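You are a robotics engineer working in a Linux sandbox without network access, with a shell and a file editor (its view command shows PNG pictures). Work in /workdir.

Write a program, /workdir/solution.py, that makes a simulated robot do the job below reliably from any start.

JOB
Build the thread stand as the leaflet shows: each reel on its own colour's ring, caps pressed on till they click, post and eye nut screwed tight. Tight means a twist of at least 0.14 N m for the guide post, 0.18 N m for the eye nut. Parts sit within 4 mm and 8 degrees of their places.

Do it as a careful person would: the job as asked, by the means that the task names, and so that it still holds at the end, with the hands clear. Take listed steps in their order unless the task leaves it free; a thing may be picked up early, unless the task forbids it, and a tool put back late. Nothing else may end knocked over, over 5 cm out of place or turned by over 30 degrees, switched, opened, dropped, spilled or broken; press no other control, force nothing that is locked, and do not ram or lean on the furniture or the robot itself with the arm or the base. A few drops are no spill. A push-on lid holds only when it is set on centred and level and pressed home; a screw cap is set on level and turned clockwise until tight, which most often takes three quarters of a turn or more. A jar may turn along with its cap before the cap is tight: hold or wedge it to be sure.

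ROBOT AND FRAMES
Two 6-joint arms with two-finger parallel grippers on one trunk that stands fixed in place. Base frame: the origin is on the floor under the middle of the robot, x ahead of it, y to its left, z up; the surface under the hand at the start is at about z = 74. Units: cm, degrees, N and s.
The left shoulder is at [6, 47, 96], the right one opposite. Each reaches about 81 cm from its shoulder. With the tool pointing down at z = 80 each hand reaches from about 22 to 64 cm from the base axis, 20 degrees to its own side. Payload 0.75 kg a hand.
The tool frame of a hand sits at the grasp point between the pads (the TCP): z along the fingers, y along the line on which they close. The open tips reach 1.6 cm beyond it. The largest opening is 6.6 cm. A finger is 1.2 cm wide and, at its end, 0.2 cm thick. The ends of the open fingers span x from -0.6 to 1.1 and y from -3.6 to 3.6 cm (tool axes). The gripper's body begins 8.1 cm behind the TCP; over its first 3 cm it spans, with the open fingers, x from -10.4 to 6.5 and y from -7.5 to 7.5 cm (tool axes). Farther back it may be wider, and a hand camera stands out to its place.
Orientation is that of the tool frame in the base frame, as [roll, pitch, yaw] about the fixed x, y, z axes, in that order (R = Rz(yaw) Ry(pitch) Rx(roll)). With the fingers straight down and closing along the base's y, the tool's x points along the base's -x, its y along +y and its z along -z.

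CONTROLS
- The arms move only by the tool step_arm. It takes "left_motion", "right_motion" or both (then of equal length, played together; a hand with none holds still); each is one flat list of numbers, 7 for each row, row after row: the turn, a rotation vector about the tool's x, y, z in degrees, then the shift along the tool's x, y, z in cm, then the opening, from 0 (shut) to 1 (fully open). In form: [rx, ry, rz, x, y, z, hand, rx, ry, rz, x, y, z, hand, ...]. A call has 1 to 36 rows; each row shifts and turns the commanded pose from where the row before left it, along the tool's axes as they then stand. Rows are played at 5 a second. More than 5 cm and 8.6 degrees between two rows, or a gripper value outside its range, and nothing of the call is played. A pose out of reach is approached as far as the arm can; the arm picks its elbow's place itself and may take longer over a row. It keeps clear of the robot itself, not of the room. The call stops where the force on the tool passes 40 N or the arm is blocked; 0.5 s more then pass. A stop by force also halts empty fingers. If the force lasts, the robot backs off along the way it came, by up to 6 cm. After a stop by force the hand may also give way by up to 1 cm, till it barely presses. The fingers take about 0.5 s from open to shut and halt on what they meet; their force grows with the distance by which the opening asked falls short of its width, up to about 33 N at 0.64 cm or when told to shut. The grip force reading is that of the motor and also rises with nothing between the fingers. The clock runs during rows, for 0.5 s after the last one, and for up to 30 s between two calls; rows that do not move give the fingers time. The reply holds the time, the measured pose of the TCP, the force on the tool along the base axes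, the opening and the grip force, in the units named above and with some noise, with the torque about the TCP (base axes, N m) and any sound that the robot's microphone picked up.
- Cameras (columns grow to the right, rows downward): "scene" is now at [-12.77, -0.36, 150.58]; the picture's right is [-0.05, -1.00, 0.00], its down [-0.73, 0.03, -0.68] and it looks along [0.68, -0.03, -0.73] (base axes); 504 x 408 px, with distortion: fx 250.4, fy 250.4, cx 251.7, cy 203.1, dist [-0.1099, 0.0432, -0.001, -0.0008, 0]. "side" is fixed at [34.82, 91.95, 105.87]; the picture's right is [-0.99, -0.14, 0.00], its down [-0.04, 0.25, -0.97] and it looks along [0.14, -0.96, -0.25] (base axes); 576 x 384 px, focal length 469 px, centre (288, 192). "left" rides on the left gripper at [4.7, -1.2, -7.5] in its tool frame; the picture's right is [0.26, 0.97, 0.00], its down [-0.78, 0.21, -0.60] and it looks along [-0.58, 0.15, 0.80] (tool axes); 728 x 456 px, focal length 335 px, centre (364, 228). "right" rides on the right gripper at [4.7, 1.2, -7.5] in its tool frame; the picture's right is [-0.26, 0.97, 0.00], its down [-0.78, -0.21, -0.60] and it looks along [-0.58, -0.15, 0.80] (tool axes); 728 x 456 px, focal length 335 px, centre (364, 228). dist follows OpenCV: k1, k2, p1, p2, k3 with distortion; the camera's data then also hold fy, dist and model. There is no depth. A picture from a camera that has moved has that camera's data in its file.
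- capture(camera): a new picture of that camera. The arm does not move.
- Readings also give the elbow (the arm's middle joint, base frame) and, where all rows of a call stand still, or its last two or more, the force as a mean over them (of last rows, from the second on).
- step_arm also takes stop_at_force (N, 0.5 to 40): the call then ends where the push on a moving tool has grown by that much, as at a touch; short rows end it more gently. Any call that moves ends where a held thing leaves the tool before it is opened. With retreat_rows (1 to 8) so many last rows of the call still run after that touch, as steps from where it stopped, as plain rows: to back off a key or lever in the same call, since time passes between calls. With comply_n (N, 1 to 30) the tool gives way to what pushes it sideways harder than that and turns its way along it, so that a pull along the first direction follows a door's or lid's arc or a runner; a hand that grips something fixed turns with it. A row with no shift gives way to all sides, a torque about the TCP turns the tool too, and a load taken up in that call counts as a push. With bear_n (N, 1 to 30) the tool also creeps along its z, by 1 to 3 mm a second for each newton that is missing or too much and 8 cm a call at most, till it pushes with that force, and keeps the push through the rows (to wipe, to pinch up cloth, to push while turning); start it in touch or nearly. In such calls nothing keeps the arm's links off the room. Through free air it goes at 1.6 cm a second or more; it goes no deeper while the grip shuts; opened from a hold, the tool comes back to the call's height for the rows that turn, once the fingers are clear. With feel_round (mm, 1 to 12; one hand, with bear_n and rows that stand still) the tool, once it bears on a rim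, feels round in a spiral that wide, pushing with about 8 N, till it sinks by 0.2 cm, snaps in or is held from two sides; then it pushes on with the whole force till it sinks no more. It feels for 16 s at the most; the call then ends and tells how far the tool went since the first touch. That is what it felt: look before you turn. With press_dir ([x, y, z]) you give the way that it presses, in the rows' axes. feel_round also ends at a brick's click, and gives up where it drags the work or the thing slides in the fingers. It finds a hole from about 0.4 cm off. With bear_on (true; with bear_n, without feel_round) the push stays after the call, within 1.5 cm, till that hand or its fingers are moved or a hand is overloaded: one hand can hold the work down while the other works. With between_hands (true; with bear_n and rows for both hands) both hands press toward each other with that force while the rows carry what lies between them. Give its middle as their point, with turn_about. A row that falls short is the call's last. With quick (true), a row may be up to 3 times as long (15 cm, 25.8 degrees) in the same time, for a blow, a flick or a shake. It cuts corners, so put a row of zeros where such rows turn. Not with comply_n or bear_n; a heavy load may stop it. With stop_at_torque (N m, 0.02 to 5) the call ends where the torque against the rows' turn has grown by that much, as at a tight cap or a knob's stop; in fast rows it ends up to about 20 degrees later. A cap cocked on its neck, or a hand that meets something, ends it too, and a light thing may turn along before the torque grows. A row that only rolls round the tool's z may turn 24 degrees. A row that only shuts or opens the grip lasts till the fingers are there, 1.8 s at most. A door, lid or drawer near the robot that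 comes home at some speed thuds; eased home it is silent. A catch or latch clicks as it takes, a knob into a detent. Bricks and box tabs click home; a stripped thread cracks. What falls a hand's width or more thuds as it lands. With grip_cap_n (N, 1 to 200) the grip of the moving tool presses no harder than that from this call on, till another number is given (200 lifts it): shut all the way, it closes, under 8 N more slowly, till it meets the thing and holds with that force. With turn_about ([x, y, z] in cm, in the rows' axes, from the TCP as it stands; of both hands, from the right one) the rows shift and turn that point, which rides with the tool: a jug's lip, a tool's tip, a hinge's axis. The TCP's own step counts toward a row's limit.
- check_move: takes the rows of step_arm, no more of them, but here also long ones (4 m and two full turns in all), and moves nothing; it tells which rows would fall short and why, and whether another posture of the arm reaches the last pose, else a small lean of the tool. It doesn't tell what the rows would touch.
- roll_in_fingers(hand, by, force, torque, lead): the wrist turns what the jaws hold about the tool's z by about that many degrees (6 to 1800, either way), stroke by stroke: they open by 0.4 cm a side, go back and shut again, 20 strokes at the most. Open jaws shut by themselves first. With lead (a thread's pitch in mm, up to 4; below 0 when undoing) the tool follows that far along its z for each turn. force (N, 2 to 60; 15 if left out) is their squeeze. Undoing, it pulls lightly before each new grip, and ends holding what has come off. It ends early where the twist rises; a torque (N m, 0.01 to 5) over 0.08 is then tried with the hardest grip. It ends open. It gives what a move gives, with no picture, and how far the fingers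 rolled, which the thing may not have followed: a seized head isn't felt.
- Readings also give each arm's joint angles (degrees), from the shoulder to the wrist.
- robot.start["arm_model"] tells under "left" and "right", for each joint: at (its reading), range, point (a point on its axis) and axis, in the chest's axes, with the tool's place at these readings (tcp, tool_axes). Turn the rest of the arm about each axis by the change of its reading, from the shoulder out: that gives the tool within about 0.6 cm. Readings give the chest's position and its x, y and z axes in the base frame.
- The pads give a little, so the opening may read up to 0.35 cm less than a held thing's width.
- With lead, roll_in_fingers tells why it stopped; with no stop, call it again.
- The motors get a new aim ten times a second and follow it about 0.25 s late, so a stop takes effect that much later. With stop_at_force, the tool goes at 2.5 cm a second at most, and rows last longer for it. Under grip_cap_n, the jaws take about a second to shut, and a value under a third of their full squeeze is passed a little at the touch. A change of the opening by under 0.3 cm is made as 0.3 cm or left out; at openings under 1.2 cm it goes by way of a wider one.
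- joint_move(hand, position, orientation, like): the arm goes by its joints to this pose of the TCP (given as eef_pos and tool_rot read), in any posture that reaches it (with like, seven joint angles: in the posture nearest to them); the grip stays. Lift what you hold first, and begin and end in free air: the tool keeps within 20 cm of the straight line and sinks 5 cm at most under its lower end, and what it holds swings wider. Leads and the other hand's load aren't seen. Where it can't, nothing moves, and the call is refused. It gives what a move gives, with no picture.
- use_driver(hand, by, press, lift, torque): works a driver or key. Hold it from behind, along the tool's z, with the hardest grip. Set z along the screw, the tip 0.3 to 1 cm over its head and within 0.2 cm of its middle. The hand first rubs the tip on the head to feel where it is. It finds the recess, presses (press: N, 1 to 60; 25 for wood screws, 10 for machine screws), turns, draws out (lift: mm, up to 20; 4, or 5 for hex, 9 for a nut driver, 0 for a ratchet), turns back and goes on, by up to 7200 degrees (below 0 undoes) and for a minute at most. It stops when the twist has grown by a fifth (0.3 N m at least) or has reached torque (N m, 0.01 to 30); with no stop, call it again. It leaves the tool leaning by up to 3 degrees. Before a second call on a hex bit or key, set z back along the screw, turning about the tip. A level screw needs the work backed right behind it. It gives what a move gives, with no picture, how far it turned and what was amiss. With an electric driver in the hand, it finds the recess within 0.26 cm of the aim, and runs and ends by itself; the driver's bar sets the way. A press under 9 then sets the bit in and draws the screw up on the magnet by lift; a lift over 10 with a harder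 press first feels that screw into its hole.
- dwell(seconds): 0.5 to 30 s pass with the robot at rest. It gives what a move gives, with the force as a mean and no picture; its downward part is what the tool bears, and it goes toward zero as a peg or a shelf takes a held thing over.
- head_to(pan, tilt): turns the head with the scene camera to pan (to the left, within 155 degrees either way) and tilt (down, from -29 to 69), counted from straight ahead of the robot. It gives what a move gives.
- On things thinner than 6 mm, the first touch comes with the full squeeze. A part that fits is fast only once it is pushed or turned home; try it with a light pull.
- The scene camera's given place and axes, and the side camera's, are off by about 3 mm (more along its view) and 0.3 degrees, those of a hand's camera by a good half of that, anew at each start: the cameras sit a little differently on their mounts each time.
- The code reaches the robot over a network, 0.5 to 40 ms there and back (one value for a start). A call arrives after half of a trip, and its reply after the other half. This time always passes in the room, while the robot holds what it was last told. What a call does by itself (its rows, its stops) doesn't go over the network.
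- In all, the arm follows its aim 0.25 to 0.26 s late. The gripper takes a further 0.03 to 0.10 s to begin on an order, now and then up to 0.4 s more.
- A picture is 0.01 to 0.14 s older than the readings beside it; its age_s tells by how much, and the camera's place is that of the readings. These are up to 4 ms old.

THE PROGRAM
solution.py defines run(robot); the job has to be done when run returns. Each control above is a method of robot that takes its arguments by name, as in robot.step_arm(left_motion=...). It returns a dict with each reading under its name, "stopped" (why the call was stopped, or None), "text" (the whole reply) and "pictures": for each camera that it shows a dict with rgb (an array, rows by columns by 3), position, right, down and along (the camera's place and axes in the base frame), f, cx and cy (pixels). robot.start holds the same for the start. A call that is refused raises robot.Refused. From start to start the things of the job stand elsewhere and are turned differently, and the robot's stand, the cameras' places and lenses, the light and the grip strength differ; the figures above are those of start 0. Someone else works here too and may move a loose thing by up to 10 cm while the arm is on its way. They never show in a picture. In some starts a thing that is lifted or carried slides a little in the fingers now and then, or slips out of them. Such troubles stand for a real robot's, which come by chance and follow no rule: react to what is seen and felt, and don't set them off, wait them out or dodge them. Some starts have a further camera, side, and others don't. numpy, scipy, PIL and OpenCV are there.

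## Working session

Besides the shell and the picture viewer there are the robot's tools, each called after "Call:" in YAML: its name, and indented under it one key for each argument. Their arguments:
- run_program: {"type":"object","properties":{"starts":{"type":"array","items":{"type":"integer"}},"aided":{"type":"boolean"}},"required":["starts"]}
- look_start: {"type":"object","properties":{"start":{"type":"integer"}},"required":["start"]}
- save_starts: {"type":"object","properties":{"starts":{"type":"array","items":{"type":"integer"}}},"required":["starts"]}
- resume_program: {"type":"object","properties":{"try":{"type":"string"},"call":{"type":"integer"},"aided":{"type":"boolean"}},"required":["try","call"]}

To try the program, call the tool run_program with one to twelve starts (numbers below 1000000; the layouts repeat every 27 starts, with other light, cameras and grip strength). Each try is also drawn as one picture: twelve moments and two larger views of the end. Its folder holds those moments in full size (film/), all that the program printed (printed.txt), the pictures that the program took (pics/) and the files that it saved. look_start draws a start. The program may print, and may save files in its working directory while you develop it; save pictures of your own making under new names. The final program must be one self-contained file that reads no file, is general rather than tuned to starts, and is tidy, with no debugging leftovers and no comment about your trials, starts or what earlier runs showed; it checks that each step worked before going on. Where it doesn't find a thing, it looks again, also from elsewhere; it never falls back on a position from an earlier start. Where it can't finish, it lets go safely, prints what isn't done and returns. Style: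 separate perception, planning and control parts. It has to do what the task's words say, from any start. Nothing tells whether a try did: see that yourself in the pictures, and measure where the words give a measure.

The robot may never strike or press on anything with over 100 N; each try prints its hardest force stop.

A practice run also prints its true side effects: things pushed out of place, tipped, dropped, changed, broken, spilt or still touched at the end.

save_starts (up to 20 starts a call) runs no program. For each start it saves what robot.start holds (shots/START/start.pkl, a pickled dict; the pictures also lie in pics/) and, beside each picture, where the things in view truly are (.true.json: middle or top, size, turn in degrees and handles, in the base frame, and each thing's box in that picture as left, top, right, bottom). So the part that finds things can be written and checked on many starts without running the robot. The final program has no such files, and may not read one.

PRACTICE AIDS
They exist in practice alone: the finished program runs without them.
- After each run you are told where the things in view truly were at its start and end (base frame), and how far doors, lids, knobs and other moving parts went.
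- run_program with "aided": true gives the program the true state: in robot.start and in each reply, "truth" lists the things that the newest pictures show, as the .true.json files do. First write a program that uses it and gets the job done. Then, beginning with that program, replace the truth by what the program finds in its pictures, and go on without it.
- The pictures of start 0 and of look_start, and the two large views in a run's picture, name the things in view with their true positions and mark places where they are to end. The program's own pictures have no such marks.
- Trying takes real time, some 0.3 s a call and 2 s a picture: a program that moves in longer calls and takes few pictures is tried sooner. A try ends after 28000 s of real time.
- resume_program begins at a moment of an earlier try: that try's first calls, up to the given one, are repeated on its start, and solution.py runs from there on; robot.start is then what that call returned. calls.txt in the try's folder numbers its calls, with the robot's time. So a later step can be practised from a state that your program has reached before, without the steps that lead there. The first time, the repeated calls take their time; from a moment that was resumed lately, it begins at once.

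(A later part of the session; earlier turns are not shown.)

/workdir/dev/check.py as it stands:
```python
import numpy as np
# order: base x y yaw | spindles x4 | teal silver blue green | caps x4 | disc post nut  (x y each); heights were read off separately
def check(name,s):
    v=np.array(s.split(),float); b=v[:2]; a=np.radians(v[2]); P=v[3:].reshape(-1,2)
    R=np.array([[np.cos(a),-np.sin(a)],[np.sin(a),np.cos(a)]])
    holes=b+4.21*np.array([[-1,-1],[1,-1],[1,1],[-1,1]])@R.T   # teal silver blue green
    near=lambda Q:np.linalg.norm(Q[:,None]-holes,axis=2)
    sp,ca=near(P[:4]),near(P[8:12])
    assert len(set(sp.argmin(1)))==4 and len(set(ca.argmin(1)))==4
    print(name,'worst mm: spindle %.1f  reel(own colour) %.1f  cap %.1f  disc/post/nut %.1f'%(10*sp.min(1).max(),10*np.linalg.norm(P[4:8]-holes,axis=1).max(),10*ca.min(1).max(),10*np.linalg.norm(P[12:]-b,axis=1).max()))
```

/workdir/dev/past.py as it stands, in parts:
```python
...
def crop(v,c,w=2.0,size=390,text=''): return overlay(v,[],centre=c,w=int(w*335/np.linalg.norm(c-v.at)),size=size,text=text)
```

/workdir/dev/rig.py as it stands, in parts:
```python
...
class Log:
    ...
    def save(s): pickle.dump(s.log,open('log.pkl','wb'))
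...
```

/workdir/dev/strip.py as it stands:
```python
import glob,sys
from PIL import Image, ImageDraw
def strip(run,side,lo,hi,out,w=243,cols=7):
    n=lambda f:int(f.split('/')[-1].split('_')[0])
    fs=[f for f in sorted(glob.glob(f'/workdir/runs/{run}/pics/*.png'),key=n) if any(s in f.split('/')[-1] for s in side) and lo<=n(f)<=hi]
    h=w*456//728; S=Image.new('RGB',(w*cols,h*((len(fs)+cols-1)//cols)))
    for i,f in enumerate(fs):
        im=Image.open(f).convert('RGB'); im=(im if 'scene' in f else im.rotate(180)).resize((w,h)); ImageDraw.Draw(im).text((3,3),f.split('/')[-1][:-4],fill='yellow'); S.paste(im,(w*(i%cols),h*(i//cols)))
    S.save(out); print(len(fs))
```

Call:
run_program:
  starts: [2026,2029,2031,2034,2035,2039,2040,2041,2045,2046,2049,2051]
  aided: false

```text
start 2026: the program ran to its end; ended at 1456 s after 919 calls; force stops 0; side effects: none; picture: runs/025_start2026/film.png
truly, at the start (base frame, cm): thread stand base middle [48.1, -6.3, 77.2], turned -175.0 degrees; spindle middle [51.5, 21.5, 79.4], turned -90.0 degrees; teal silk reel middle [36.6, -24.5, 76.5], turned 1.0 degrees; spindle middle [51.5, 16.5, 79.4], turned -90.0 degrees; silver silk reel middle [45.5, 15.5, 76.5], turned 1.0 degrees; spindle middle [51.5, 11.5, 79.4], turned -90.0 degrees; blue silk reel middle [33.6, 35.3, 75.4], turned -86.0 degrees; spindle middle [51.5, 6.5, 79.4], turned -90.0 degrees; green silk reel middle [66.9, -30.9, 75.4], turned -147.0 degrees; tension disc middle [57.3, -24.2, 75.5], turned 177.0 degrees; reel cap middle [42.5, 8.3, 75.7], turned -78.0 degrees; reel cap middle [49.0, 30.8, 74.6], turned -51.0 degrees; reel cap middle [47.1, -24.7, 75.7], turned -64.0 degrees; reel cap middle [53.6, -38.0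, 75.7], turned 57.0 degrees; guide post middle [51.5, -21.5, 82.7], turned -90.0 degrees; eye nut middle [46.7, -41.1, 76.4], turned 22.0 degrees
truly, at the end (base frame, cm): thread stand base middle [37.8, -7.1, 77.2], turned -171.0 degrees; spindle middle [41.3, -2.2, 81.0], turned -101.0 degrees; teal silk reel middle [41.3, -2.3, 81.2], turned 149.0 degrees; spindle middle [34.3, -11.9, 81.0], turned -126.0 degrees; silver silk reel middle [33.1, -3.7, 81.2], turned 151.0 degrees; spindle middle [33.0, -3.6, 81.0], turned -103.0 degrees; blue silk reel middle [34.3, -11.9, 81.2], turned -171.0 degrees; spindle middle [42.6, -10.5, 81.0], turned -131.0 degrees; green silk reel middle [42.7, -10.5, 81.2], turned -99.0 degrees; tension disc middle [37.9, -7.1, 92.3], turned 176.0 degrees; reel cap middle [34.3, -11.9, 84.9], turned -67.0 degrees; reel cap middle [41.3, -2.2, 84.9], turned -84.0 degrees; reel cap middle [33.0, -3.6, 84.9], turned 107.0 degrees; reel cap middle [42.6, -10.5, 84.9], turned 84.0 degrees; guide post middle [37.8, -7.1, 85.9], turned -68.0 degrees; eye nut middle [37.8, -7.1, 94.3], turned -67.0 degrees
Setback: the right hand stopped: stopped in row 5 (right hand): the held thing left the tool; the commanded pose is now the measured one.
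The thread stand is built; screwed the guide post to 0.24 N m and the eye nut to 0.27 N m.

start 2029: the program ran to its end; ended at 1389 s after 890 calls; force stops 0; side effects: none; picture: runs/025_start2029/film.png
truly, at the start (base frame, cm): thread stand base middle [49.2, -4.0, 77.2], turned 5.0 degrees; spindle middle [51.5, 21.5, 79.4], turned -90.0 degrees; teal silk reel middle [41.2, -17.9, 76.5], turned 5.0 degrees; spindle middle [51.5, 16.5, 79.4], turned -90.0 degrees; silver silk reel middle [31.0, 16.9, 76.5], turned 4.0 degrees; spindle middle [51.5, 11.5, 79.4], turned -90.0 degrees; blue silk reel middle [42.6, 30.7, 75.4], turned -150.0 degrees; spindle middle [51.5, 6.5, 79.4], turned -90.0 degrees; green silk reel middle [41.2, -37.2, 76.5], turned 4.0 degrees; tension disc middle [57.3, -32.2, 75.5], turned -68.0 degrees; reel cap middle [33.0, 5.5, 75.7], turned -89.0 degrees; reel cap middle [32.3, 22.0, 75.7], turned 61.0 degrees; reel cap middle [28.6, -20.6, 75.1], turned 79.0 degrees; reel cap middle [47.2, -37.0, 75.7], turned -113.0 degrees; guide post middle [51.5, -21.5, 82.7], turned -90.0 degrees; eye nut middle [51.7, -40.5, 76.4], turned 155.0 degrees
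truly, at the end (base frame, cm): thread stand base middle [36.8, -4.8, 77.2], turned -1.0 degrees; spindle middle [41.0, -9.0, 81.0], turned -142.0 degrees; teal silk reel middle [32.5, -9.1, 81.2], turned 101.0 degrees; spindle middle [41.1, -0.6, 81.0], turned -104.0 degrees; silver silk reel middle [41.0, -9.1, 81.2], turned -98.0 degrees; spindle middle [32.6, -9.0, 81.0], turned -125.0 degrees; blue silk reel middle [41.0, -0.6, 81.2], turned -81.0 degrees; spindle middle [32.7, -0.6, 81.0], turned -106.0 degrees; green silk reel middle [32.7, -0.6, 81.2], turned -151.0 degrees; tension disc middle [36.8, -4.8, 92.3], turned -68.0 degrees; reel cap middle [32.7, -0.6, 84.9], turned -99.0 degrees; reel cap middle [41.1, -0.6, 84.9], turned 46.0 degrees; reel cap middle [32.6, -9.0, 84.9], turned 127.0 degrees; reel cap middle [41.0, -9.0, 84.9], turned -71.0 degrees; guide post middle [36.8, -4.8, 85.9], turned -71.0 degrees; eye nut middle [36.8, -4.8, 94.3], turned 77.0 degrees
Setback: the cap isn't between the fingers as it should be.
The thread stand is built; screwed the guide post to 0.29 N m and the eye nut to 0.25 N m.

start 2031: the program ran to its end; ended at 1790 s after 1181 calls; force stops 0; side effects: none; picture: runs/025_start2031/film.png
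truly, at the start (base frame, cm): thread stand base middle [52.5, -2.5, 77.2], turned -90.0 degrees; spindle middle [56.5, 26.5, 79.4], turned -90.0 degrees; teal silk reel middle [36.9, -7.7, 76.5], turned 7.0 degrees; spindle middle [56.5, 21.5, 79.4], turned -90.0 degrees; silver silk reel middle [36.1, -1.9, 76.5], turned 0.0 degrees; spindle middle [56.5, 16.5, 79.4], turned -90.0 degrees; blue silk reel middle [45.8, 29.6, 76.5], turned 0.0 degrees; spindle middle [56.5, 11.5, 79.4], turned -90.0 degrees; green silk reel middle [42.7, -13.2, 76.5], turned 0.0 degrees; tension disc middle [60.2, -26.1, 75.5], turned -114.0 degrees; reel cap middle [65.1, 29.1, 75.2], turned 62.0 degrees; reel cap middle [53.0, 37.3, 74.6], turned 91.0 degrees; reel cap middle [36.4, -38.1, 75.2], turned -118.0 degrees; reel cap middle [59.1, -33.2, 75.7], turned -13.0 degrees; guide post middle [56.5, -16.5, 82.7], turned -90.0 degrees; eye nut middle [59.9, -42.3, 75.3], turned 91.0 degrees
truly, at the end (base frame, cm): thread stand base middle [41.8, -7.8, 77.2], turned -90.0 degrees; spindle middle [46.0, -3.6, 81.0], turned -133.0 degrees; teal silk reel middle [37.5, -3.7, 81.2], turned 150.0 degrees; spindle middle [46.0, -12.0, 81.0], turned 26.0 degrees; silver silk reel middle [37.7, -12.1, 81.2], turned 110.0 degrees; spindle middle [37.6, -3.6, 81.0], turned -123.0 degrees; blue silk reel middle [46.0, -11.9, 81.2], turned 106.0 degrees; spindle middle [37.6, -12.0, 81.0], turned -134.0 degrees; green silk reel middle [45.9, -3.7, 81.2], turned -173.0 degrees; tension disc middle [41.8, -7.9, 92.3], turned -87.0 degrees; reel cap middle [37.6, -12.0, 84.9], turned -95.0 degrees; reel cap middle [37.6, -3.6, 84.9], turned 46.0 degrees; reel cap middle [46.0, -12.0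, 84.9], turned 43.0 degrees; reel cap middle [46.0, -3.6, 84.9], turned 25.0 degrees; guide post middle [41.8, -7.8, 85.9], turned -80.0 degrees; eye nut middle [41.8, -7.8, 94.3], turned 67.0 degrees
Setback: the spindle won't go in.
The thread stand is built; screwed the guide post to 0.25 N m and the eye nut to 0.25 N m.

start 2034: the program ran to its end; ended at 1600 s after 1010 calls; force stops 0; side effects: none; picture: runs/025_start2034/film.png
truly, at the start (base frame, cm): thread stand base middle [54.2, -4.0, 77.2], turned 96.0 degrees; spindle middle [56.5, 21.5, 79.4], turned -90.0 degrees; teal silk reel middle [65.8, -35.5, 76.0], turned 0.0 degrees; spindle middle [56.5, 16.5, 79.4], turned -90.0 degrees; silver silk reel middle [37.5, -6.4, 76.5], turned 4.0 degrees; spindle middle [56.5, 11.5, 79.4], turned -90.0 degrees; blue silk reel middle [59.0, 32.9, 75.4], turned -101.0 degrees; spindle middle [56.5, 6.5, 79.4], turned -90.0 degrees; green silk reel middle [65.1, -41.1, 76.2], turned 0.0 degrees; tension disc middle [61.6, -24.0, 75.5], turned 155.0 degrees; reel cap middle [63.0, 21.1, 75.7], turned -168.0 degrees; reel cap middle [40.4, 32.0, 74.6], turned -176.0 degrees; reel cap middle [42.1, -45.8, 74.6], turned -112.0 degrees; reel cap middle [49.2, -41.5, 75.7], turned 150.0 degrees; guide post middle [56.5, -21.5, 82.7], turned -90.0 degrees; eye nut middle [54.6, -40.1, 76.4], turned 158.0 degrees
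truly, at the end (base frame, cm): thread stand base middle [40.9, -7.8, 77.2], turned 90.0 degrees; spindle middle [45.1, -3.7, 81.0], turned -111.0 degrees; teal silk reel middle [45.0, -12.1, 81.2], turned -109.0 degrees; spindle middle [36.7, -12.0, 81.0], turned -103.0 degrees; silver silk reel middle [45.1, -3.6, 81.2], turned -35.0 degrees; spindle middle [36.7, -3.6, 81.0], turned -95.0 degrees; blue silk reel middle [36.6, -3.6, 81.2], turned -20.0 degrees; spindle middle [45.1, -12.1, 81.0], turned -135.0 degrees; green silk reel middle [36.6, -12.1, 81.2], turned 109.0 degrees; tension disc middle [40.9, -7.8, 92.3], turned -174.0 degrees; reel cap middle [45.1, -3.7, 84.9], turned 163.0 degrees; reel cap middle [36.7, -12.0, 84.9], turned -134.0 degrees; reel cap middle [36.7, -3.6, 84.9], turned -159.0 degrees; reel cap middle [45.1, -12.1, 84.9], turned -164.0 degrees; guide post middle [40.9, -7.8, 85.9], turned -1.0 degrees; eye nut middle [40.9, -7.8, 94.3], turned -54.0 degrees
The thread stand is built; screwed the guide post to 0.37 N m and the eye nut to 0.26 N m.

start 2035: the program ran to its end; ended at 1664 s after 1070 calls; force stops 0; side effects: none; picture: runs/025_start2035/film.png
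truly, at the start (base frame, cm): thread stand base middle [53.5, 2.0, 77.2], turned -173.0 degrees; spindle middle [56.5, 31.5, 79.4], turned -90.0 degrees; teal silk reel middle [38.6, -13.9, 76.5], turned -2.0 degrees; spindle middle [56.5, 26.5, 79.4], turned -90.0 degrees; silver silk reel middle [41.9, 16.5, 76.5], turned -1.0 degrees; spindle middle [56.5, 21.5, 79.4], turned -90.0 degrees; blue silk reel middle [48.8, 34.0, 76.5], turned -2.0 degrees; spindle middle [56.5, 16.5, 79.4], turned -90.0 degrees; green silk reel middle [48.9, -10.8, 76.5], turned -1.0 degrees; tension disc middle [61.2, -23.6, 75.5], turned -83.0 degrees; reel cap middle [62.6, 33.2, 75.7], turned -126.0 degrees; reel cap middle [55.0, 41.2, 74.6], turned 128.0 degrees; reel cap middle [54.9, -19.5, 75.7], turned -49.0 degrees; reel cap middle [47.5, -28.8, 75.7], turned 75.0 degrees; guide post middle [56.5, -11.5, 82.7], turned -90.0 degrees; eye nut middle [55.0, -32.8, 75.7], turned -77.0 degrees
truly, at the end (base frame, cm): thread stand base middle [40.8, -8.0, 77.2], turned -163.0 degrees; spindle middle [43.6, -2.8, 81.0], turned -121.0 degrees; teal silk reel middle [43.5, -2.7, 81.2], turned -170.0 degrees; spindle middle [35.5, -5.3, 81.0], turned -141.0 degrees; silver silk reel middle [35.4, -5.2, 81.2], turned 87.0 degrees; spindle middle [38.1, -13.3, 81.0], turned -161.0 degrees; blue silk reel middle [38.0, -13.2, 81.2], turned 141.0 degrees; spindle middle [46.1, -10.8, 81.0], turned -162.0 degrees; green silk reel middle [46.1, -10.7, 81.2], turned -55.0 degrees; tension disc middle [40.9, -8.1, 92.3], turned -56.0 degrees; reel cap middle [38.1, -13.3, 84.9], turned -160.0 degrees; reel cap middle [35.5, -5.3, 84.9], turned -57.0 degrees; reel cap middle [43.6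, -2.8, 84.9], turned -47.0 degrees; reel cap middle [46.1, -10.8, 84.9], turned 91.0 degrees; guide post middle [40.8, -8.0, 85.9], turned -82.0 degrees; eye nut middle [40.8, -8.0, 94.3], turned -100.0 degrees
Setback: the nut wasn't where it had been.
The thread stand is built; screwed the guide post to 0.25 N m and the eye nut to 0.24 N m.

start 2039: the program ran to its end; ended at 1481 s after 926 calls; force stops 0; side effects: none; picture: runs/025_start2039/film.png
truly, at the start (base frame, cm): thread stand base middle [47.5, 2.5, 77.2], turned -90.0 degrees; spindle middle [51.5, 31.5, 79.4], turned -90.0 degrees; teal silk reel middle [34.8, -10.1, 76.5], turned -2.0 degrees; spindle middle [51.5, 26.5, 79.4], turned -90.0 degrees; silver silk reel middle [42.1, -9.1, 76.5], turned -2.0 degrees; spindle middle [51.5, 21.5, 79.4], turned -90.0 degrees; blue silk reel middle [50.1, 36.3, 76.5], turned 55.0 degrees; spindle middle [51.5, 16.5, 79.4], turned -90.0 degrees; green silk reel middle [30.2, -11.9, 76.5], turned -162.0 degrees; tension disc middle [57.9, -10.8, 75.5], turned 49.0 degrees; reel cap middle [41.8, 24.0, 75.7], turned -124.0 degrees; reel cap middle [40.6, 42.2, 74.6], turned -17.0 degrees; reel cap middle [36.7, -29.6, 75.7], turned -19.0 degrees; reel cap middle [44.1, -33.2, 75.2], turned 68.0 degrees; guide post middle [51.5, -11.5, 82.7], turned -90.0 degrees; eye nut middle [45.9, -26.9, 76.4], turned -75.0 degrees
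truly, at the end (base frame, cm): thread stand base middle [36.4, -3.5, 77.2], turned -89.0 degrees; spindle middle [40.5, 0.8, 81.0], turned -110.0 degrees; teal silk reel middle [32.1, 0.6, 81.2], turned -84.0 degrees; spindle middle [40.7, -7.6, 81.0], turned -105.0 degrees; silver silk reel middle [32.2, -7.9, 81.2], turned 98.0 degrees; spindle middle [32.1, 0.7, 81.0], turned -99.0 degrees; blue silk reel middle [40.6, -7.6, 81.2], turned 175.0 degrees; spindle middle [32.2, -7.7, 81.0], turned -131.0 degrees; green silk reel middle [40.5, 0.8, 81.2], turned -100.0 degrees; tension disc middle [36.4, -3.4, 92.3], turned 67.0 degrees; reel cap middle [40.5, 0.8, 84.9], turned -170.0 degrees; reel cap middle [32.1, 0.7, 84.9], turned -59.0 degrees; reel cap middle [40.7, -7.6, 84.9], turned 15.0 degrees; reel cap middle [32.2, -7.7, 84.9], turned -153.0 degrees; guide post middle [36.4, -3.5, 85.9], turned 49.0 degrees; eye nut middle [36.4, -3.5, 94.3], turned -30.0 degrees
Setback: the nut wasn't where it had been.
The thread stand is built; screwed the guide post to 0.25 N m and the eye nut to 0.25 N m.

start 2040: the program ran to its end; ended at 1569 s after 988 calls; force stops 0; side effects: none; picture: runs/025_start2040/film.png
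truly, at the start (base frame, cm): thread stand base middle [50.0, -2.0, 77.2], turned -114.0 degrees; spindle middle [51.5, 26.5, 79.4], turned -90.0 degrees; teal silk reel middle [33.0, -12.5, 76.5], turned -1.0 degrees; spindle middle [51.5, 21.5, 79.4], turned -90.0 degrees; silver silk reel middle [47.5, 11.2, 76.5], turned -1.0 degrees; spindle middle [51.5, 16.5, 79.4], turned -90.0 degrees; blue silk reel middle [46.4, 35.7, 75.4], turned -168.0 degrees; spindle middle [51.5, 11.5, 79.4], turned -90.0 degrees; green silk reel middle [56.7, -34.1, 76.5], turned -1.0 degrees; tension disc middle [50.8, -25.4, 75.5], turned 78.0 degrees; reel cap middle [55.4, 36.1, 74.6], turned -165.0 degrees; reel cap middle [37.4, 30.7, 75.7], turned 169.0 degrees; reel cap middle [32.1, -3.3, 75.7], turned 88.0 degrees; reel cap middle [42.2, -33.3, 75.7], turned 93.0 degrees; guide post middle [51.5, -16.5, 82.7], turned -90.0 degrees; eye nut middle [48.8, -34.0, 76.4], turned 71.0 degrees
truly, at the end (base frame, cm): thread stand base middle [36.6, -4.5, 77.2], turned -108.0 degrees; spindle middle [41.8, -1.8, 81.0], turned -121.0 degrees; teal silk reel middle [33.9, 0.8, 81.2], turned -111.0 degrees; spindle middle [39.3, -9.8, 81.0], turned -92.0 degrees; silver silk reel middle [31.3, -7.3, 81.2], turned 129.0 degrees; spindle middle [33.8, 0.8, 81.0], turned -111.0 degrees; blue silk reel middle [39.4, -9.7, 81.2], turned 97.0 degrees; spindle middle [31.3, -7.3, 81.0], turned -121.0 degrees; green silk reel middle [41.8, -1.8, 81.2], turned -40.0 degrees; tension disc middle [36.6, -4.6, 92.3], turned 107.0 degrees; reel cap middle [31.3, -7.3, 84.9], turned -89.0 degrees; reel cap middle [33.8, 0.8, 84.9], turned 161.0 degrees; reel cap middle [41.8, -1.8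, 84.9], turned -9.0 degrees; reel cap middle [39.3, -9.8, 84.9], turned 127.0 degrees; guide post middle [36.6, -4.5, 85.9], turned -75.0 degrees; eye nut middle [36.6, -4.5, 94.3], turned -24.0 degrees
Setback: the cap wasn't where it had been.
The thread stand is built; screwed the guide post to 0.29 N m and the eye nut to 0.26 N m.

start 2041: the program ran to its end; ended at 1467 s after 966 calls; force stops 0; side effects: none; picture: runs/025_start2041/film.png
truly, at the start (base frame, cm): thread stand base middle [33.5, 13.9, 77.2], turned -88.0 degrees; spindle middle [51.5, 21.5, 79.4], turned -90.0 degrees; teal silk reel middle [46.2, -17.8, 76.5], turned 159.0 degrees; spindle middle [51.5, 16.5, 79.4], turned -90.0 degrees; silver silk reel middle [45.3, 11.5, 76.5], turned 160.0 degrees; spindle middle [51.5, 11.5, 79.4], turned -90.0 degrees; blue silk reel middle [51.2, 30.8, 75.4], turned 23.0 degrees; spindle middle [51.5, 6.5, 79.4], turned -90.0 degrees; green silk reel middle [66.1, -43.2, 75.4], turned 145.0 degrees; tension disc middle [56.9, -19.0, 75.5], turned -114.0 degrees; reel cap middle [32.6, -14.3, 75.7], turned 180.0 degrees; reel cap middle [35.1, 32.8, 74.6], turned -9.0 degrees; reel cap middle [39.3, -31.6, 75.7], turned 18.0 degrees; reel cap middle [46.8, -46.3, 74.6], turned -156.0 degrees; guide post middle [51.5, -21.5, 82.7], turned -90.0 degrees; eye nut middle [42.5, -38.9, 76.4], turned 115.0 degrees
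truly, at the end (base frame, cm): thread stand base middle [36.9, -3.7, 77.2], turned -90.0 degrees; spindle middle [41.1, -7.9, 81.0], turned -103.0 degrees; teal silk reel middle [32.7, 0.4, 81.2], turned -79.0 degrees; spindle middle [41.0, 0.5, 81.0], turned -99.0 degrees; silver silk reel middle [32.6, -8.0, 81.2], turned 152.0 degrees; spindle middle [32.7, -8.0, 81.0], turned -106.0 degrees; blue silk reel middle [41.1, -7.9, 81.2], turned 90.0 degrees; spindle middle [32.6, 0.4, 81.0], turned -104.0 degrees; green silk reel middle [41.0, 0.4, 81.2], turned -141.0 degrees; tension disc middle [36.8, -3.8, 92.3], turned -95.0 degrees; reel cap middle [32.7, -8.0, 84.9], turned 164.0 degrees; reel cap middle [32.6, 0.4, 84.9], turned -33.0 degrees; reel cap middle [41.1, -7.9, 84.9], turned 59.0 degrees; reel cap middle [41.0, 0.5, 84.9], turned -112.0 degrees; guide post middle [36.9, -3.7, 85.9], turned -71.0 degrees; eye nut middle [36.9, -3.7, 94.3], turned 120.0 degrees
The thread stand is built; screwed the guide post to 0.35 N m and the eye nut to 0.30 N m.

start 2045: the program ran to its end; ended at 1744 s after 1125 calls; force stops 0; side effects: none; picture: runs/025_start2045/film.png
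truly, at the start (base frame, cm): thread stand base middle [48.1, 3.4, 77.2], turned -17.0 degrees; spindle middle [51.5, 31.5, 79.4], turned -90.0 degrees; teal silk reel middle [31.2, -8.9, 76.5], turned -161.0 degrees; spindle middle [51.5, 26.5, 79.4], turned -90.0 degrees; silver silk reel middle [41.7, 18.7, 76.5], turned 3.0 degrees; spindle middle [51.5, 21.5, 79.4], turned -90.0 degrees; blue silk reel middle [37.7, 38.6, 76.1], turned 87.0 degrees; spindle middle [51.5, 16.5, 79.4], turned -90.0 degrees; green silk reel middle [45.1, -11.6, 76.5], turned 3.0 degrees; tension disc middle [54.4, -19.3, 75.5], turned 50.0 degrees; reel cap middle [35.9, 17.8, 75.7], turned -78.0 degrees; reel cap middle [37.2, 32.5, 75.7], turned 163.0 degrees; reel cap middle [60.2, -26.9, 75.2], turned 20.0 degrees; reel cap middle [44.2, -29.4, 75.7], turned 120.0 degrees; guide post middle [51.5, -11.5, 82.7], turned -90.0 degrees; eye nut middle [51.6, -40.8, 75.3], turned 95.0 degrees
truly, at the end (base frame, cm): thread stand base middle [36.4, -3.6, 77.2], turned -27.0 degrees; spindle middle [42.0, -1.7, 81.0], turned -131.0 degrees; teal silk reel middle [30.8, -5.6, 81.2], turned -9.0 degrees; spindle middle [38.3, -9.3, 81.0], turned -97.0 degrees; silver silk reel middle [38.2, -9.2, 81.2], turned 141.0 degrees; spindle middle [34.5, 2.0, 81.0], turned -101.0 degrees; blue silk reel middle [41.9, -1.8, 81.2], turned 124.0 degrees; spindle middle [30.8, -5.5, 81.0], turned -136.0 degrees; green silk reel middle [34.5, 2.1, 81.2], turned 13.0 degrees; tension disc middle [36.3, -3.7, 92.3], turned 73.0 degrees; reel cap middle [34.5, 2.0, 84.9], turned -107.0 degrees; reel cap middle [38.3, -9.3, 84.9], turned -171.0 degrees; reel cap middle [30.8, -5.5, 84.9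], turned -31.0 degrees; reel cap middle [42.0, -1.7, 84.9], turned 35.0 degrees; guide post middle [36.4, -3.6, 85.9], turned 161.0 degrees; eye nut middle [36.4, -3.6, 94.3], turned -3.0 degrees
Setback: the right hand stopped: stopped in row 5 (right hand): the held thing left the tool; the commanded pose is now the measured one.
The thread stand is built; screwed the guide post to 0.25 N m and the eye nut to 0.25 N m.

start 2046: the program ran to its end; ended at 1457 s after 882 calls; force stops 0; side effects: none; picture: runs/025_start2046/film.png
truly, at the start (base frame, cm): thread stand base middle [47.7, -7.0, 77.2], turned -90.0 degrees; spindle middle [51.6, 22.1, 79.4], turned -90.0 degrees; teal silk reel middle [34.5, -20.7, 76.5], turned -2.0 degrees; spindle middle [51.6, 17.1, 79.4], turned -90.0 degrees; silver silk reel middle [39.7, 11.6, 76.5], turned -2.0 degrees; spindle middle [51.6, 12.1, 79.4], turned -90.0 degrees; blue silk reel middle [50.3, 34.3, 75.4], turned -70.0 degrees; spindle middle [51.6, 7.1, 79.4], turned -90.0 degrees; green silk reel middle [39.9, -33.2, 76.5], turned -2.0 degrees; tension disc middle [57.2, -18.3, 75.5], turned -156.0 degrees; reel cap middle [31.7, 25.6, 75.7], turned -96.0 degrees; reel cap middle [44.1, 28.5, 75.2], turned -64.0 degrees; reel cap middle [25.9, -26.4, 74.6], turned -47.0 degrees; reel cap middle [54.6, -40.9, 75.7], turned -168.0 degrees; guide post middle [51.7, -20.9, 82.7], turned -90.0 degrees; eye nut middle [45.5, -38.4, 76.4], turned 88.0 degrees
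truly, at the end (base frame, cm): thread stand base middle [36.3, -3.8, 77.2], turned -91.0 degrees; spindle middle [40.4, -8.1, 81.0], turned -106.0 degrees; teal silk reel middle [32.0, 0.4, 81.2], turned -91.0 degrees; spindle middle [40.5, 0.4, 81.0], turned -109.0 degrees; silver silk reel middle [32.0, -7.9, 81.2], turned 163.0 degrees; spindle middle [32.0, -7.9, 81.0], turned -114.0 degrees; blue silk reel middle [40.3, -8.0, 81.2], turned -72.0 degrees; spindle middle [32.1, 0.5, 81.0], turned -107.0 degrees; green silk reel middle [40.6, 0.3, 81.2], turned -163.0 degrees; tension disc middle [36.2, -3.9, 92.3], turned -129.0 degrees; reel cap middle [40.5, 0.4, 84.9], turned -80.0 degrees; reel cap middle [32.0, -7.9, 84.9], turned 138.0 degrees; reel cap middle [32.1, 0.5, 84.9], turned 62.0 degrees; reel cap middle [40.4, -8.1, 84.9], turned -116.0 degrees; guide post middle [36.3, -3.8, 85.9], turned -68.0 degrees; eye nut middle [36.3, -3.8, 94.3], turned -14.0 degrees
Setback: the cap lies otherwise than planned for.
Setback: the cap wasn't where it had been.
The thread stand is built; screwed the guide post to 0.34 N m and the eye nut to 0.30 N m.

start 2049: the program ran to its end; ended at 1581 s after 1009 calls; force stops 0; side effects: none; picture: runs/025_start2049/film.png
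truly, at the start (base frame, cm): thread stand base middle [48.5, -4.6, 77.2], turned 5.0 degrees; spindle middle [51.5, 21.5, 79.4], turned -90.0 degrees; teal silk reel middle [40.3, -26.2, 76.5], turned 4.0 degrees; spindle middle [51.5, 16.5, 79.4], turned -90.0 degrees; silver silk reel middle [32.0, -19.1, 76.5], turned 4.0 degrees; spindle middle [51.5, 11.5, 79.4], turned -90.0 degrees; blue silk reel middle [49.9, 31.1, 75.4], turned 148.0 degrees; spindle middle [51.5, 6.5, 79.4], turned -90.0 degrees; green silk reel middle [43.2, -18.9, 76.5], turned 4.0 degrees; tension disc middle [56.8, -25.8, 75.5], turned -46.0 degrees; reel cap middle [30.9, 7.1, 75.7], turned -20.0 degrees; reel cap middle [44.6, 25.2, 75.7], turned 82.0 degrees; reel cap middle [29.0, -26.9, 75.2], turned 58.0 degrees; reel cap middle [43.5, -46.1, 74.6], turned 17.0 degrees; guide post middle [51.5, -21.5, 82.7], turned -90.0 degrees; eye nut middle [49.7, -39.1, 76.4], turned -125.0 degrees
truly, at the end (base frame, cm): thread stand base middle [36.9, -4.8, 77.2], turned 0.0 degrees; spindle middle [41.1, -9.0, 81.0], turned -135.0 degrees; teal silk reel middle [32.7, -9.1, 81.2], turned 1.0 degrees; spindle middle [41.1, -0.6, 81.0], turned -136.0 degrees; silver silk reel middle [41.1, -9.1, 81.2], turned -82.0 degrees; spindle middle [32.7, -9.0, 81.0], turned -105.0 degrees; blue silk reel middle [41.2, -0.5, 81.2], turned 89.0 degrees; spindle middle [32.7, -0.6, 81.0], turned -104.0 degrees; green silk reel middle [32.7, -0.6, 81.2], turned -150.0 degrees; tension disc middle [36.9, -4.9, 92.3], turned -45.0 degrees; reel cap middle [41.1, -0.6, 84.9], turned -13.0 degrees; reel cap middle [32.7, -9.0, 84.9], turned -148.0 degrees; reel cap middle [32.7, -0.6, 84.9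], turned 125.0 degrees; reel cap middle [41.1, -9.0, 84.9], turned 70.0 degrees; guide post middle [36.9, -4.8, 85.9], turned -70.0 degrees; eye nut middle [36.9, -4.8, 94.3], turned -40.0 degrees
Setback: the cap wasn't where it had been.
Setback: the nut wasn't where it had been.
The thread stand is built; screwed the guide post to 0.28 N m and the eye nut to 0.25 N m.

start 2051: the program ran to its end; ended at 1486 s after 929 calls; force stops 0; side effects: none; picture: runs/025_start2051/film.png
truly, at the start (base frame, cm): thread stand base middle [47.5, 2.5, 77.2], turned -90.0 degrees; spindle middle [51.5, 31.5, 79.4], turned -90.0 degrees; teal silk reel middle [32.4, 1.1, 76.5], turned 1.0 degrees; spindle middle [51.5, 26.5, 79.4], turned -90.0 degrees; silver silk reel middle [44.6, 17.8, 76.5], turned 1.0 degrees; spindle middle [51.5, 21.5, 79.4], turned -90.0 degrees; blue silk reel middle [39.3, 33.3, 76.5], turned 0.0 degrees; spindle middle [51.5, 16.5, 79.4], turned -90.0 degrees; green silk reel middle [37.7, -17.7, 76.5], turned 0.0 degrees; tension disc middle [54.5, -18.9, 75.5], turned -23.0 degrees; reel cap middle [28.5, 32.8, 75.1], turned 161.0 degrees; reel cap middle [44.1, 42.3, 74.6], turned -122.0 degrees; reel cap middle [45.6, -9.9, 75.7], turned 41.0 degrees; reel cap middle [48.0, -24.2, 75.7], turned 73.0 degrees; guide post middle [51.5, -11.5, 82.7], turned -90.0 degrees; eye nut middle [50.3, -36.3, 75.2], turned -108.0 degrees
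truly, at the end (base frame, cm): thread stand base middle [36.3, -3.4, 77.2], turned -93.0 degrees; spindle middle [31.9, -7.3, 81.0], turned -136.0 degrees; teal silk reel middle [32.3, 1.0, 81.2], turned 0.0 degrees; spindle middle [32.3, 1.0, 81.0], turned -134.0 degrees; silver silk reel middle [32.0, -7.2, 81.2], turned 149.0 degrees; spindle middle [40.3, -7.8, 81.0], turned -150.0 degrees; blue silk reel middle [40.4, -7.8, 81.2], turned 78.0 degrees; spindle middle [40.7, 0.6, 81.0], turned -107.0 degrees; green silk reel middle [40.7, 0.6, 81.2], turned -170.0 degrees; tension disc middle [36.3, -3.4, 92.3], turned 8.0 degrees; reel cap middle [32.3, 1.0, 84.9], turned -37.0 degrees; reel cap middle [31.9, -7.3, 84.9], turned 129.0 degrees; reel cap middle [40.7, 0.6, 84.9], turned -142.0 degrees; reel cap middle [40.3, -7.8, 84.9], turned 89.0 degrees; guide post middle [36.3, -3.4, 85.9], turned 50.0 degrees; eye nut middle [36.3, -3.4, 94.3], turned 167.0 degrees
The thread stand is built; screwed the guide post to 0.31 N m and the eye nut to 0.27 N m.
```

```bash
cd /workdir; python - <<'E'
exec(open('/workdir/dev/check.py').read())
check(2026,"37.8 -7.1 -171 41.3 -2.2 34.3 -11.9 33.0 -3.6 42.6 -10.5 41.3 -2.3 33.1 -3.7 34.3 -11.9 42.7 -10.5 34.3 -11.9 41.3 -2.2 33.0 -3.6 42.6 -10.5 37.9 -7.1 37.8 -7.1 37.8 -7.1")
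check(2029,"36.8 -4.8 -1 41.0 -9.0 41.1 -0.6 32.6 -9.0 32.7 -0.6 32.5 -9.1 41.0 -9.1 41.0 -0.6 32.7 -0.6 32.7 -0.6 41.1 -0.6 32.6 -9.0 41.0 -9.0 36.8 -4.8 36.8 -4.8 36.8 -4.8")
check(2031,"41.8 -7.8 -90 46.0 -3.6 46.0 -12.0 37.6 -3.6 37.6 -12.0 37.5 -3.7 37.7 -12.1 46.0 -11.9 45.9 -3.7 37.6 -12.0 37.6 -3.6 46.0 -12.0 46.0 -3.6 41.8 -7.9 41.8 -7.8 41.8 -7.8")
check(2034,"40.9 -7.8 90 45.1 -3.7 36.7 -12.0 36.7 -3.6 45.1 -12.1 45.0 -12.1 45.1 -3.6 36.6 -3.6 36.6 -12.1 45.1 -3.7 36.7 -12.0 36.7 -3.6 45.1 -12.1 40.9 -7.8 40.9 -7.8 40.9 -7.8")
check(2035,"40.8 -8.0 -163 43.6 -2.8 35.5 -5.3 38.1 -13.3 46.1 -10.8 43.5 -2.7 35.4 -5.2 38.0 -13.2 46.1 -10.7 38.1 -13.3 35.5 -5.3 43.6 -2.8 46.1 -10.8 40.9 -8.1 40.8 -8.0 40.8 -8.0")
check(2039,"36.4 -3.5 -89 40.5 0.8 40.7 -7.6 32.1 0.7 32.2 -7.7 32.1 0.6 32.2 -7.9 40.6 -7.6 40.5 0.8 40.5 0.8 32.1 0.7 40.7 -7.6 32.2 -7.7 36.4 -3.4 36.4 -3.5 36.4 -3.5")
check(2040,"36.6 -4.5 -108 41.8 -1.8 39.3 -9.8 33.8 0.8 31.3 -7.3 33.9 0.8 31.3 -7.3 39.4 -9.7 41.8 -1.8 31.3 -7.3 33.8 0.8 41.8 -1.8 39.3 -9.8 36.6 -4.6 36.6 -4.5 36.6 -4.5")
check(2041,"36.9 -3.7 -90 41.1 -7.9 41.0 0.5 32.7 -8.0 32.6 0.4 32.7 0.4 32.6 -8.0 41.1 -7.9 41.0 0.4 32.7 -8.0 32.6 0.4 41.1 -7.9 41.0 0.5 36.8 -3.8 36.9 -3.7 36.9 -3.7")
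check(2045,"36.4 -3.6 -27 42.0 -1.7 38.3 -9.3 34.5 2.0 30.8 -5.5 30.8 -5.6 38.2 -9.2 41.9 -1.8 34.5 2.1 34.5 2.0 38.3 -9.3 30.8 -5.5 42.0 -1.7 36.3 -3.7 36.4 -3.6 36.4 -3.6")
check(2046,"36.3 -3.8 -91 40.4 -8.1 40.5 0.4 32.0 -7.9 32.1 0.5 32.0 0.4 32.0 -7.9 40.3 -8.0 40.6 0.3 40.5 0.4 32.0 -7.9 32.1 0.5 40.4 -8.1 36.2 -3.9 36.3 -3.8 36.3 -3.8")
check(2049,"36.9 -4.8 0 41.1 -9.0 41.1 -0.6 32.7 -9.0 32.7 -0.6 32.7 -9.1 41.1 -9.1 41.2 -0.5 32.7 -0.6 41.1 -0.6 32.7 -9.0 32.7 -0.6 41.1 -9.0 36.9 -4.9 36.9 -4.8 36.9 -4.8")
check(2051,"36.3 -3.4 -93 31.9 -7.3 32.3 1.0 40.3 -7.8 40.7 0.6 32.3 1.0 32.0 -7.2 40.4 -7.8 40.7 0.6 32.3 1.0 31.9 -7.3 40.7 0.6 40.3 -7.8 36.3 -3.4 36.3 -3.4 36.3 -3.4")
import glob
from PIL import Image, ImageDraw
n=lambda f:int(f.split('/')[-1].split('_')[0])
ims=[]
for d in sorted(glob.glob('/workdir/runs/025_start*')):
    fs=sorted(glob.glob(d+'/pics/*_right.png'),key=n)
    im=Image.open(fs[-1]).convert('RGB').rotate(180).crop((164,206,564,456)); ImageDraw.Draw(im).text((4,4),d[-4:],fill='yellow'); ims.append(im)
    print(d[-4:],'scene pics',[n(f) for f in sorted(glob.glob(d+'/pics/*_scene.png'),key=n)])
S=Image.new('RGB',(400*4,250*3))
for i,im in enumerate(ims): S.paste(im,(400*(i%4),250*(i//4)))
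S.save('/workdir/view/ends025.png')
exec(open('/workdir/dev/strip.py').read())
strip('025_start2026',['right'],100,2000,'/workdir/view/s2026.png',180,10)
strip('025_start2045',['right'],100,2000,'/workdir/view/s2045.png',180,10)
E
```

```text
2026 worst mm: spindle 1.0  reel(own colour) 1.5  cap 1.0  disc/post/nut 1.0
2029 worst mm: spindle 1.0  reel(own colour) 1.7  cap 1.0  disc/post/nut 0.0
2031 worst mm: spindle 0.1  reel(own colour) 1.6  cap 0.1  disc/post/nut 1.0
2034 worst mm: spindle 1.1  reel(own colour) 1.4  cap 1.1  disc/post/nut 0.0
2035 worst mm: spindle 1.0  reel(own colour) 1.4  cap 1.0  disc/post/nut 1.4
2039 worst mm: spindle 1.0  reel(own colour) 1.3  cap 1.0  disc/post/nut 1.0
2040 worst mm: spindle 1.0  reel(own colour) 1.4  cap 1.0  disc/post/nut 1.0
2041 worst mm: spindle 1.4  reel(own colour) 1.6  cap 1.4  disc/post/nut 1.4
2045 worst mm: spindle 0.9  reel(own colour) 1.7  cap 0.9  disc/post/nut 1.4
2046 worst mm: spindle 1.0  reel(own colour) 1.8  cap 1.0  disc/post/nut 1.4
2049 worst mm: spindle 0.1  reel(own colour) 1.3  cap 0.1  disc/post/nut 1.0
2051 worst mm: spindle 0.9  reel(own colour) 2.2  cap 0.9  disc/post/nut 0.0
2026 scene pics [0, 5, 68, 126]
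2029 scene pics [0, 5, 59, 112, 538]
2031 scene pics [0, 5, 67, 185]
2034 scene pics [0, 5, 62, 150]
2035 scene pics [0, 5, 70, 178]
2039 scene pics [0, 5, 61, 198]
2040 scene pics [0, 5, 65, 200]
2041 scene pics [0, 5, 64, 146]
2045 scene pics [0, 5, 64, 180]
2046 scene pics [0, 5, 62, 135]
2049 scene pics [0, 5, 67, 128]
2051 scene pics [0, 5, 61, 175]
70
88
```

View /workdir/view/ends025.png

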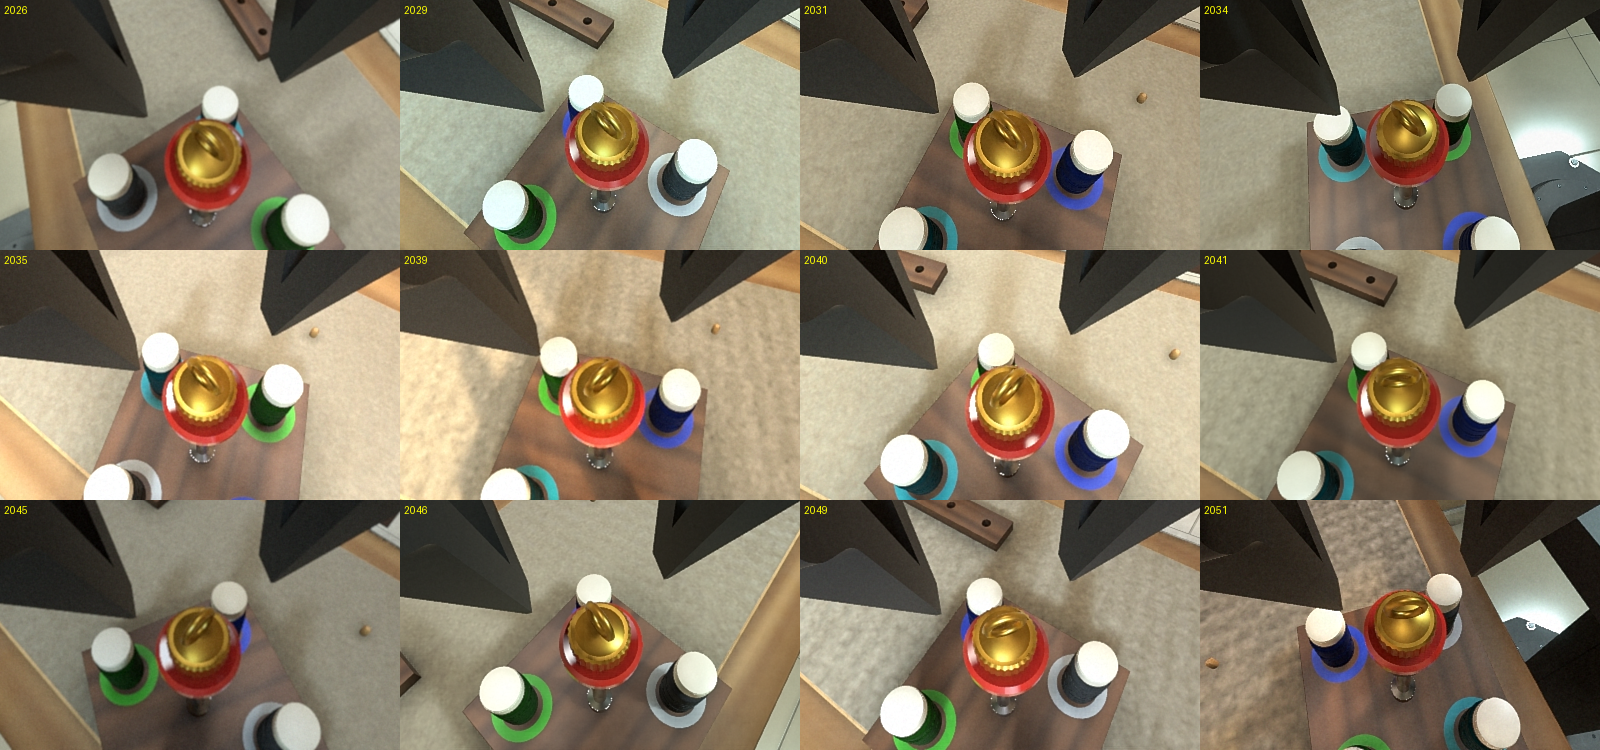

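View /workdir/view/s2026.png

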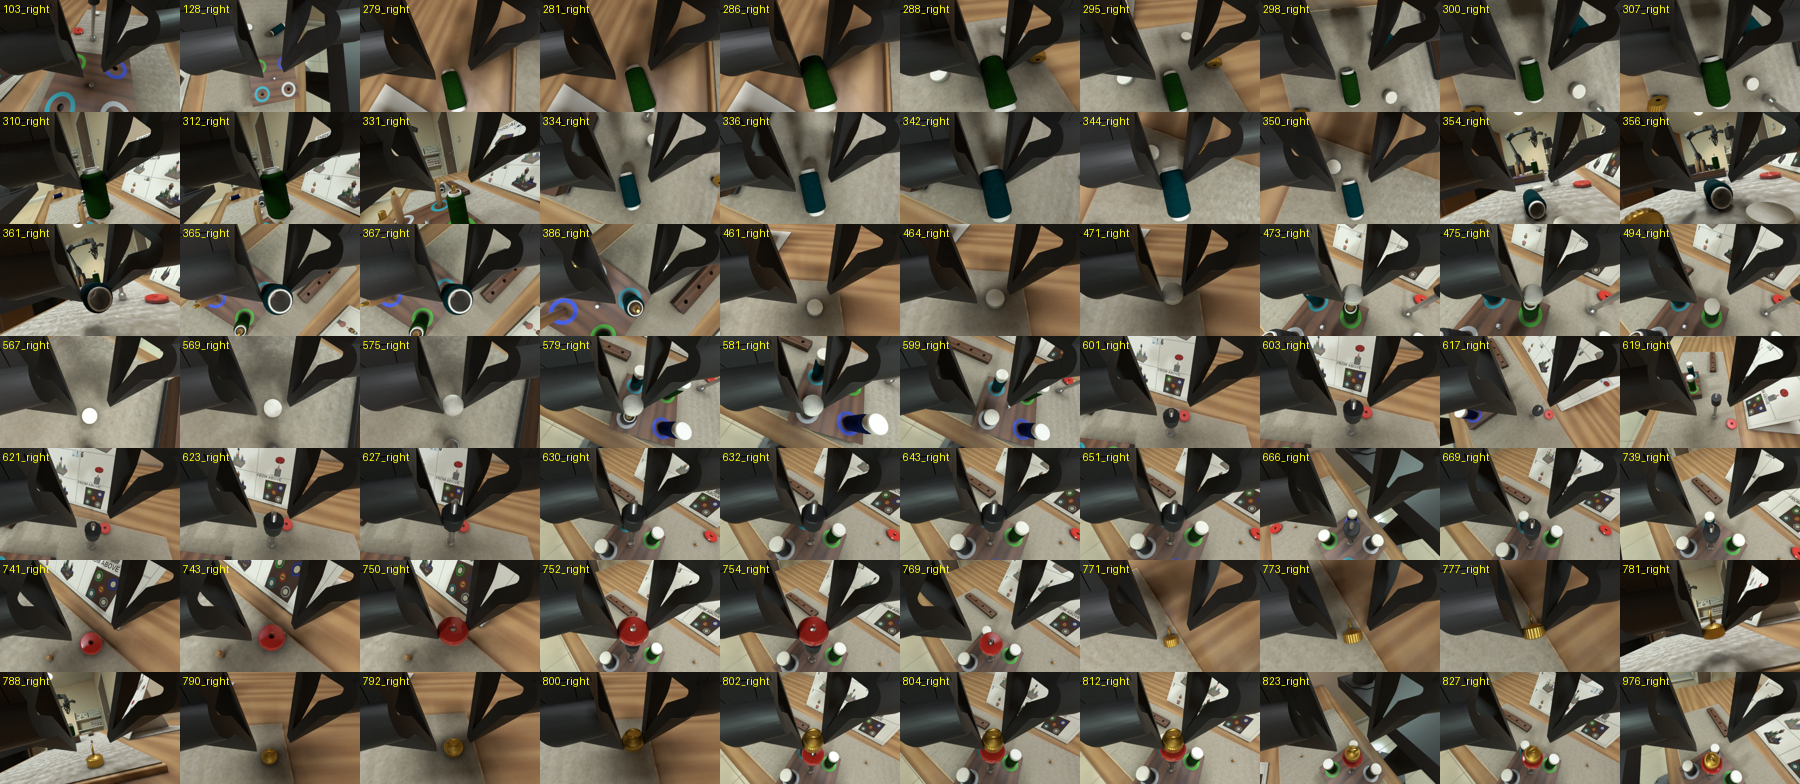

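View /workdir/view/s2045.png

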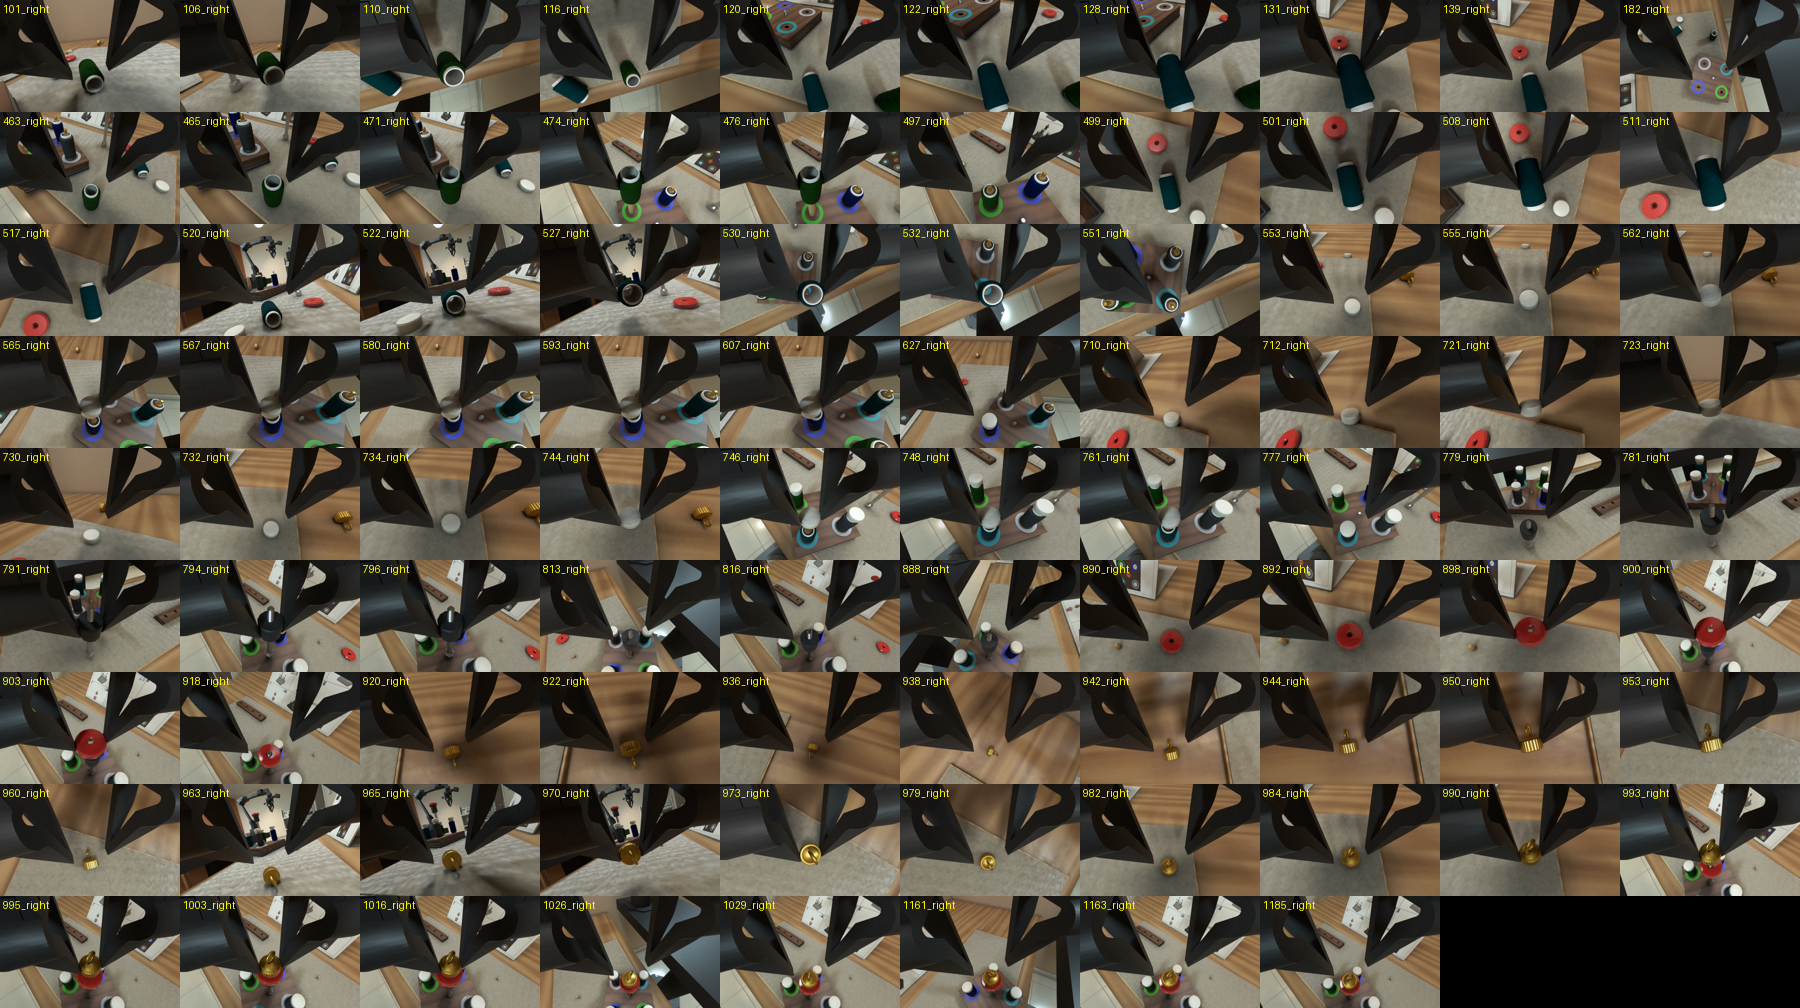

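```bash
cd /workdir; python - <<'E'
exec(open('/workdir/dev/strip.py').read())
strip('025_start2029',['right','left','scene'],505,580,'/workdir/view/s2029.png',300,6)
strip('025_start2031',['right','left'],186,520,'/workdir/view/s2031.png',200,9)
E
```

```text
16
51
```

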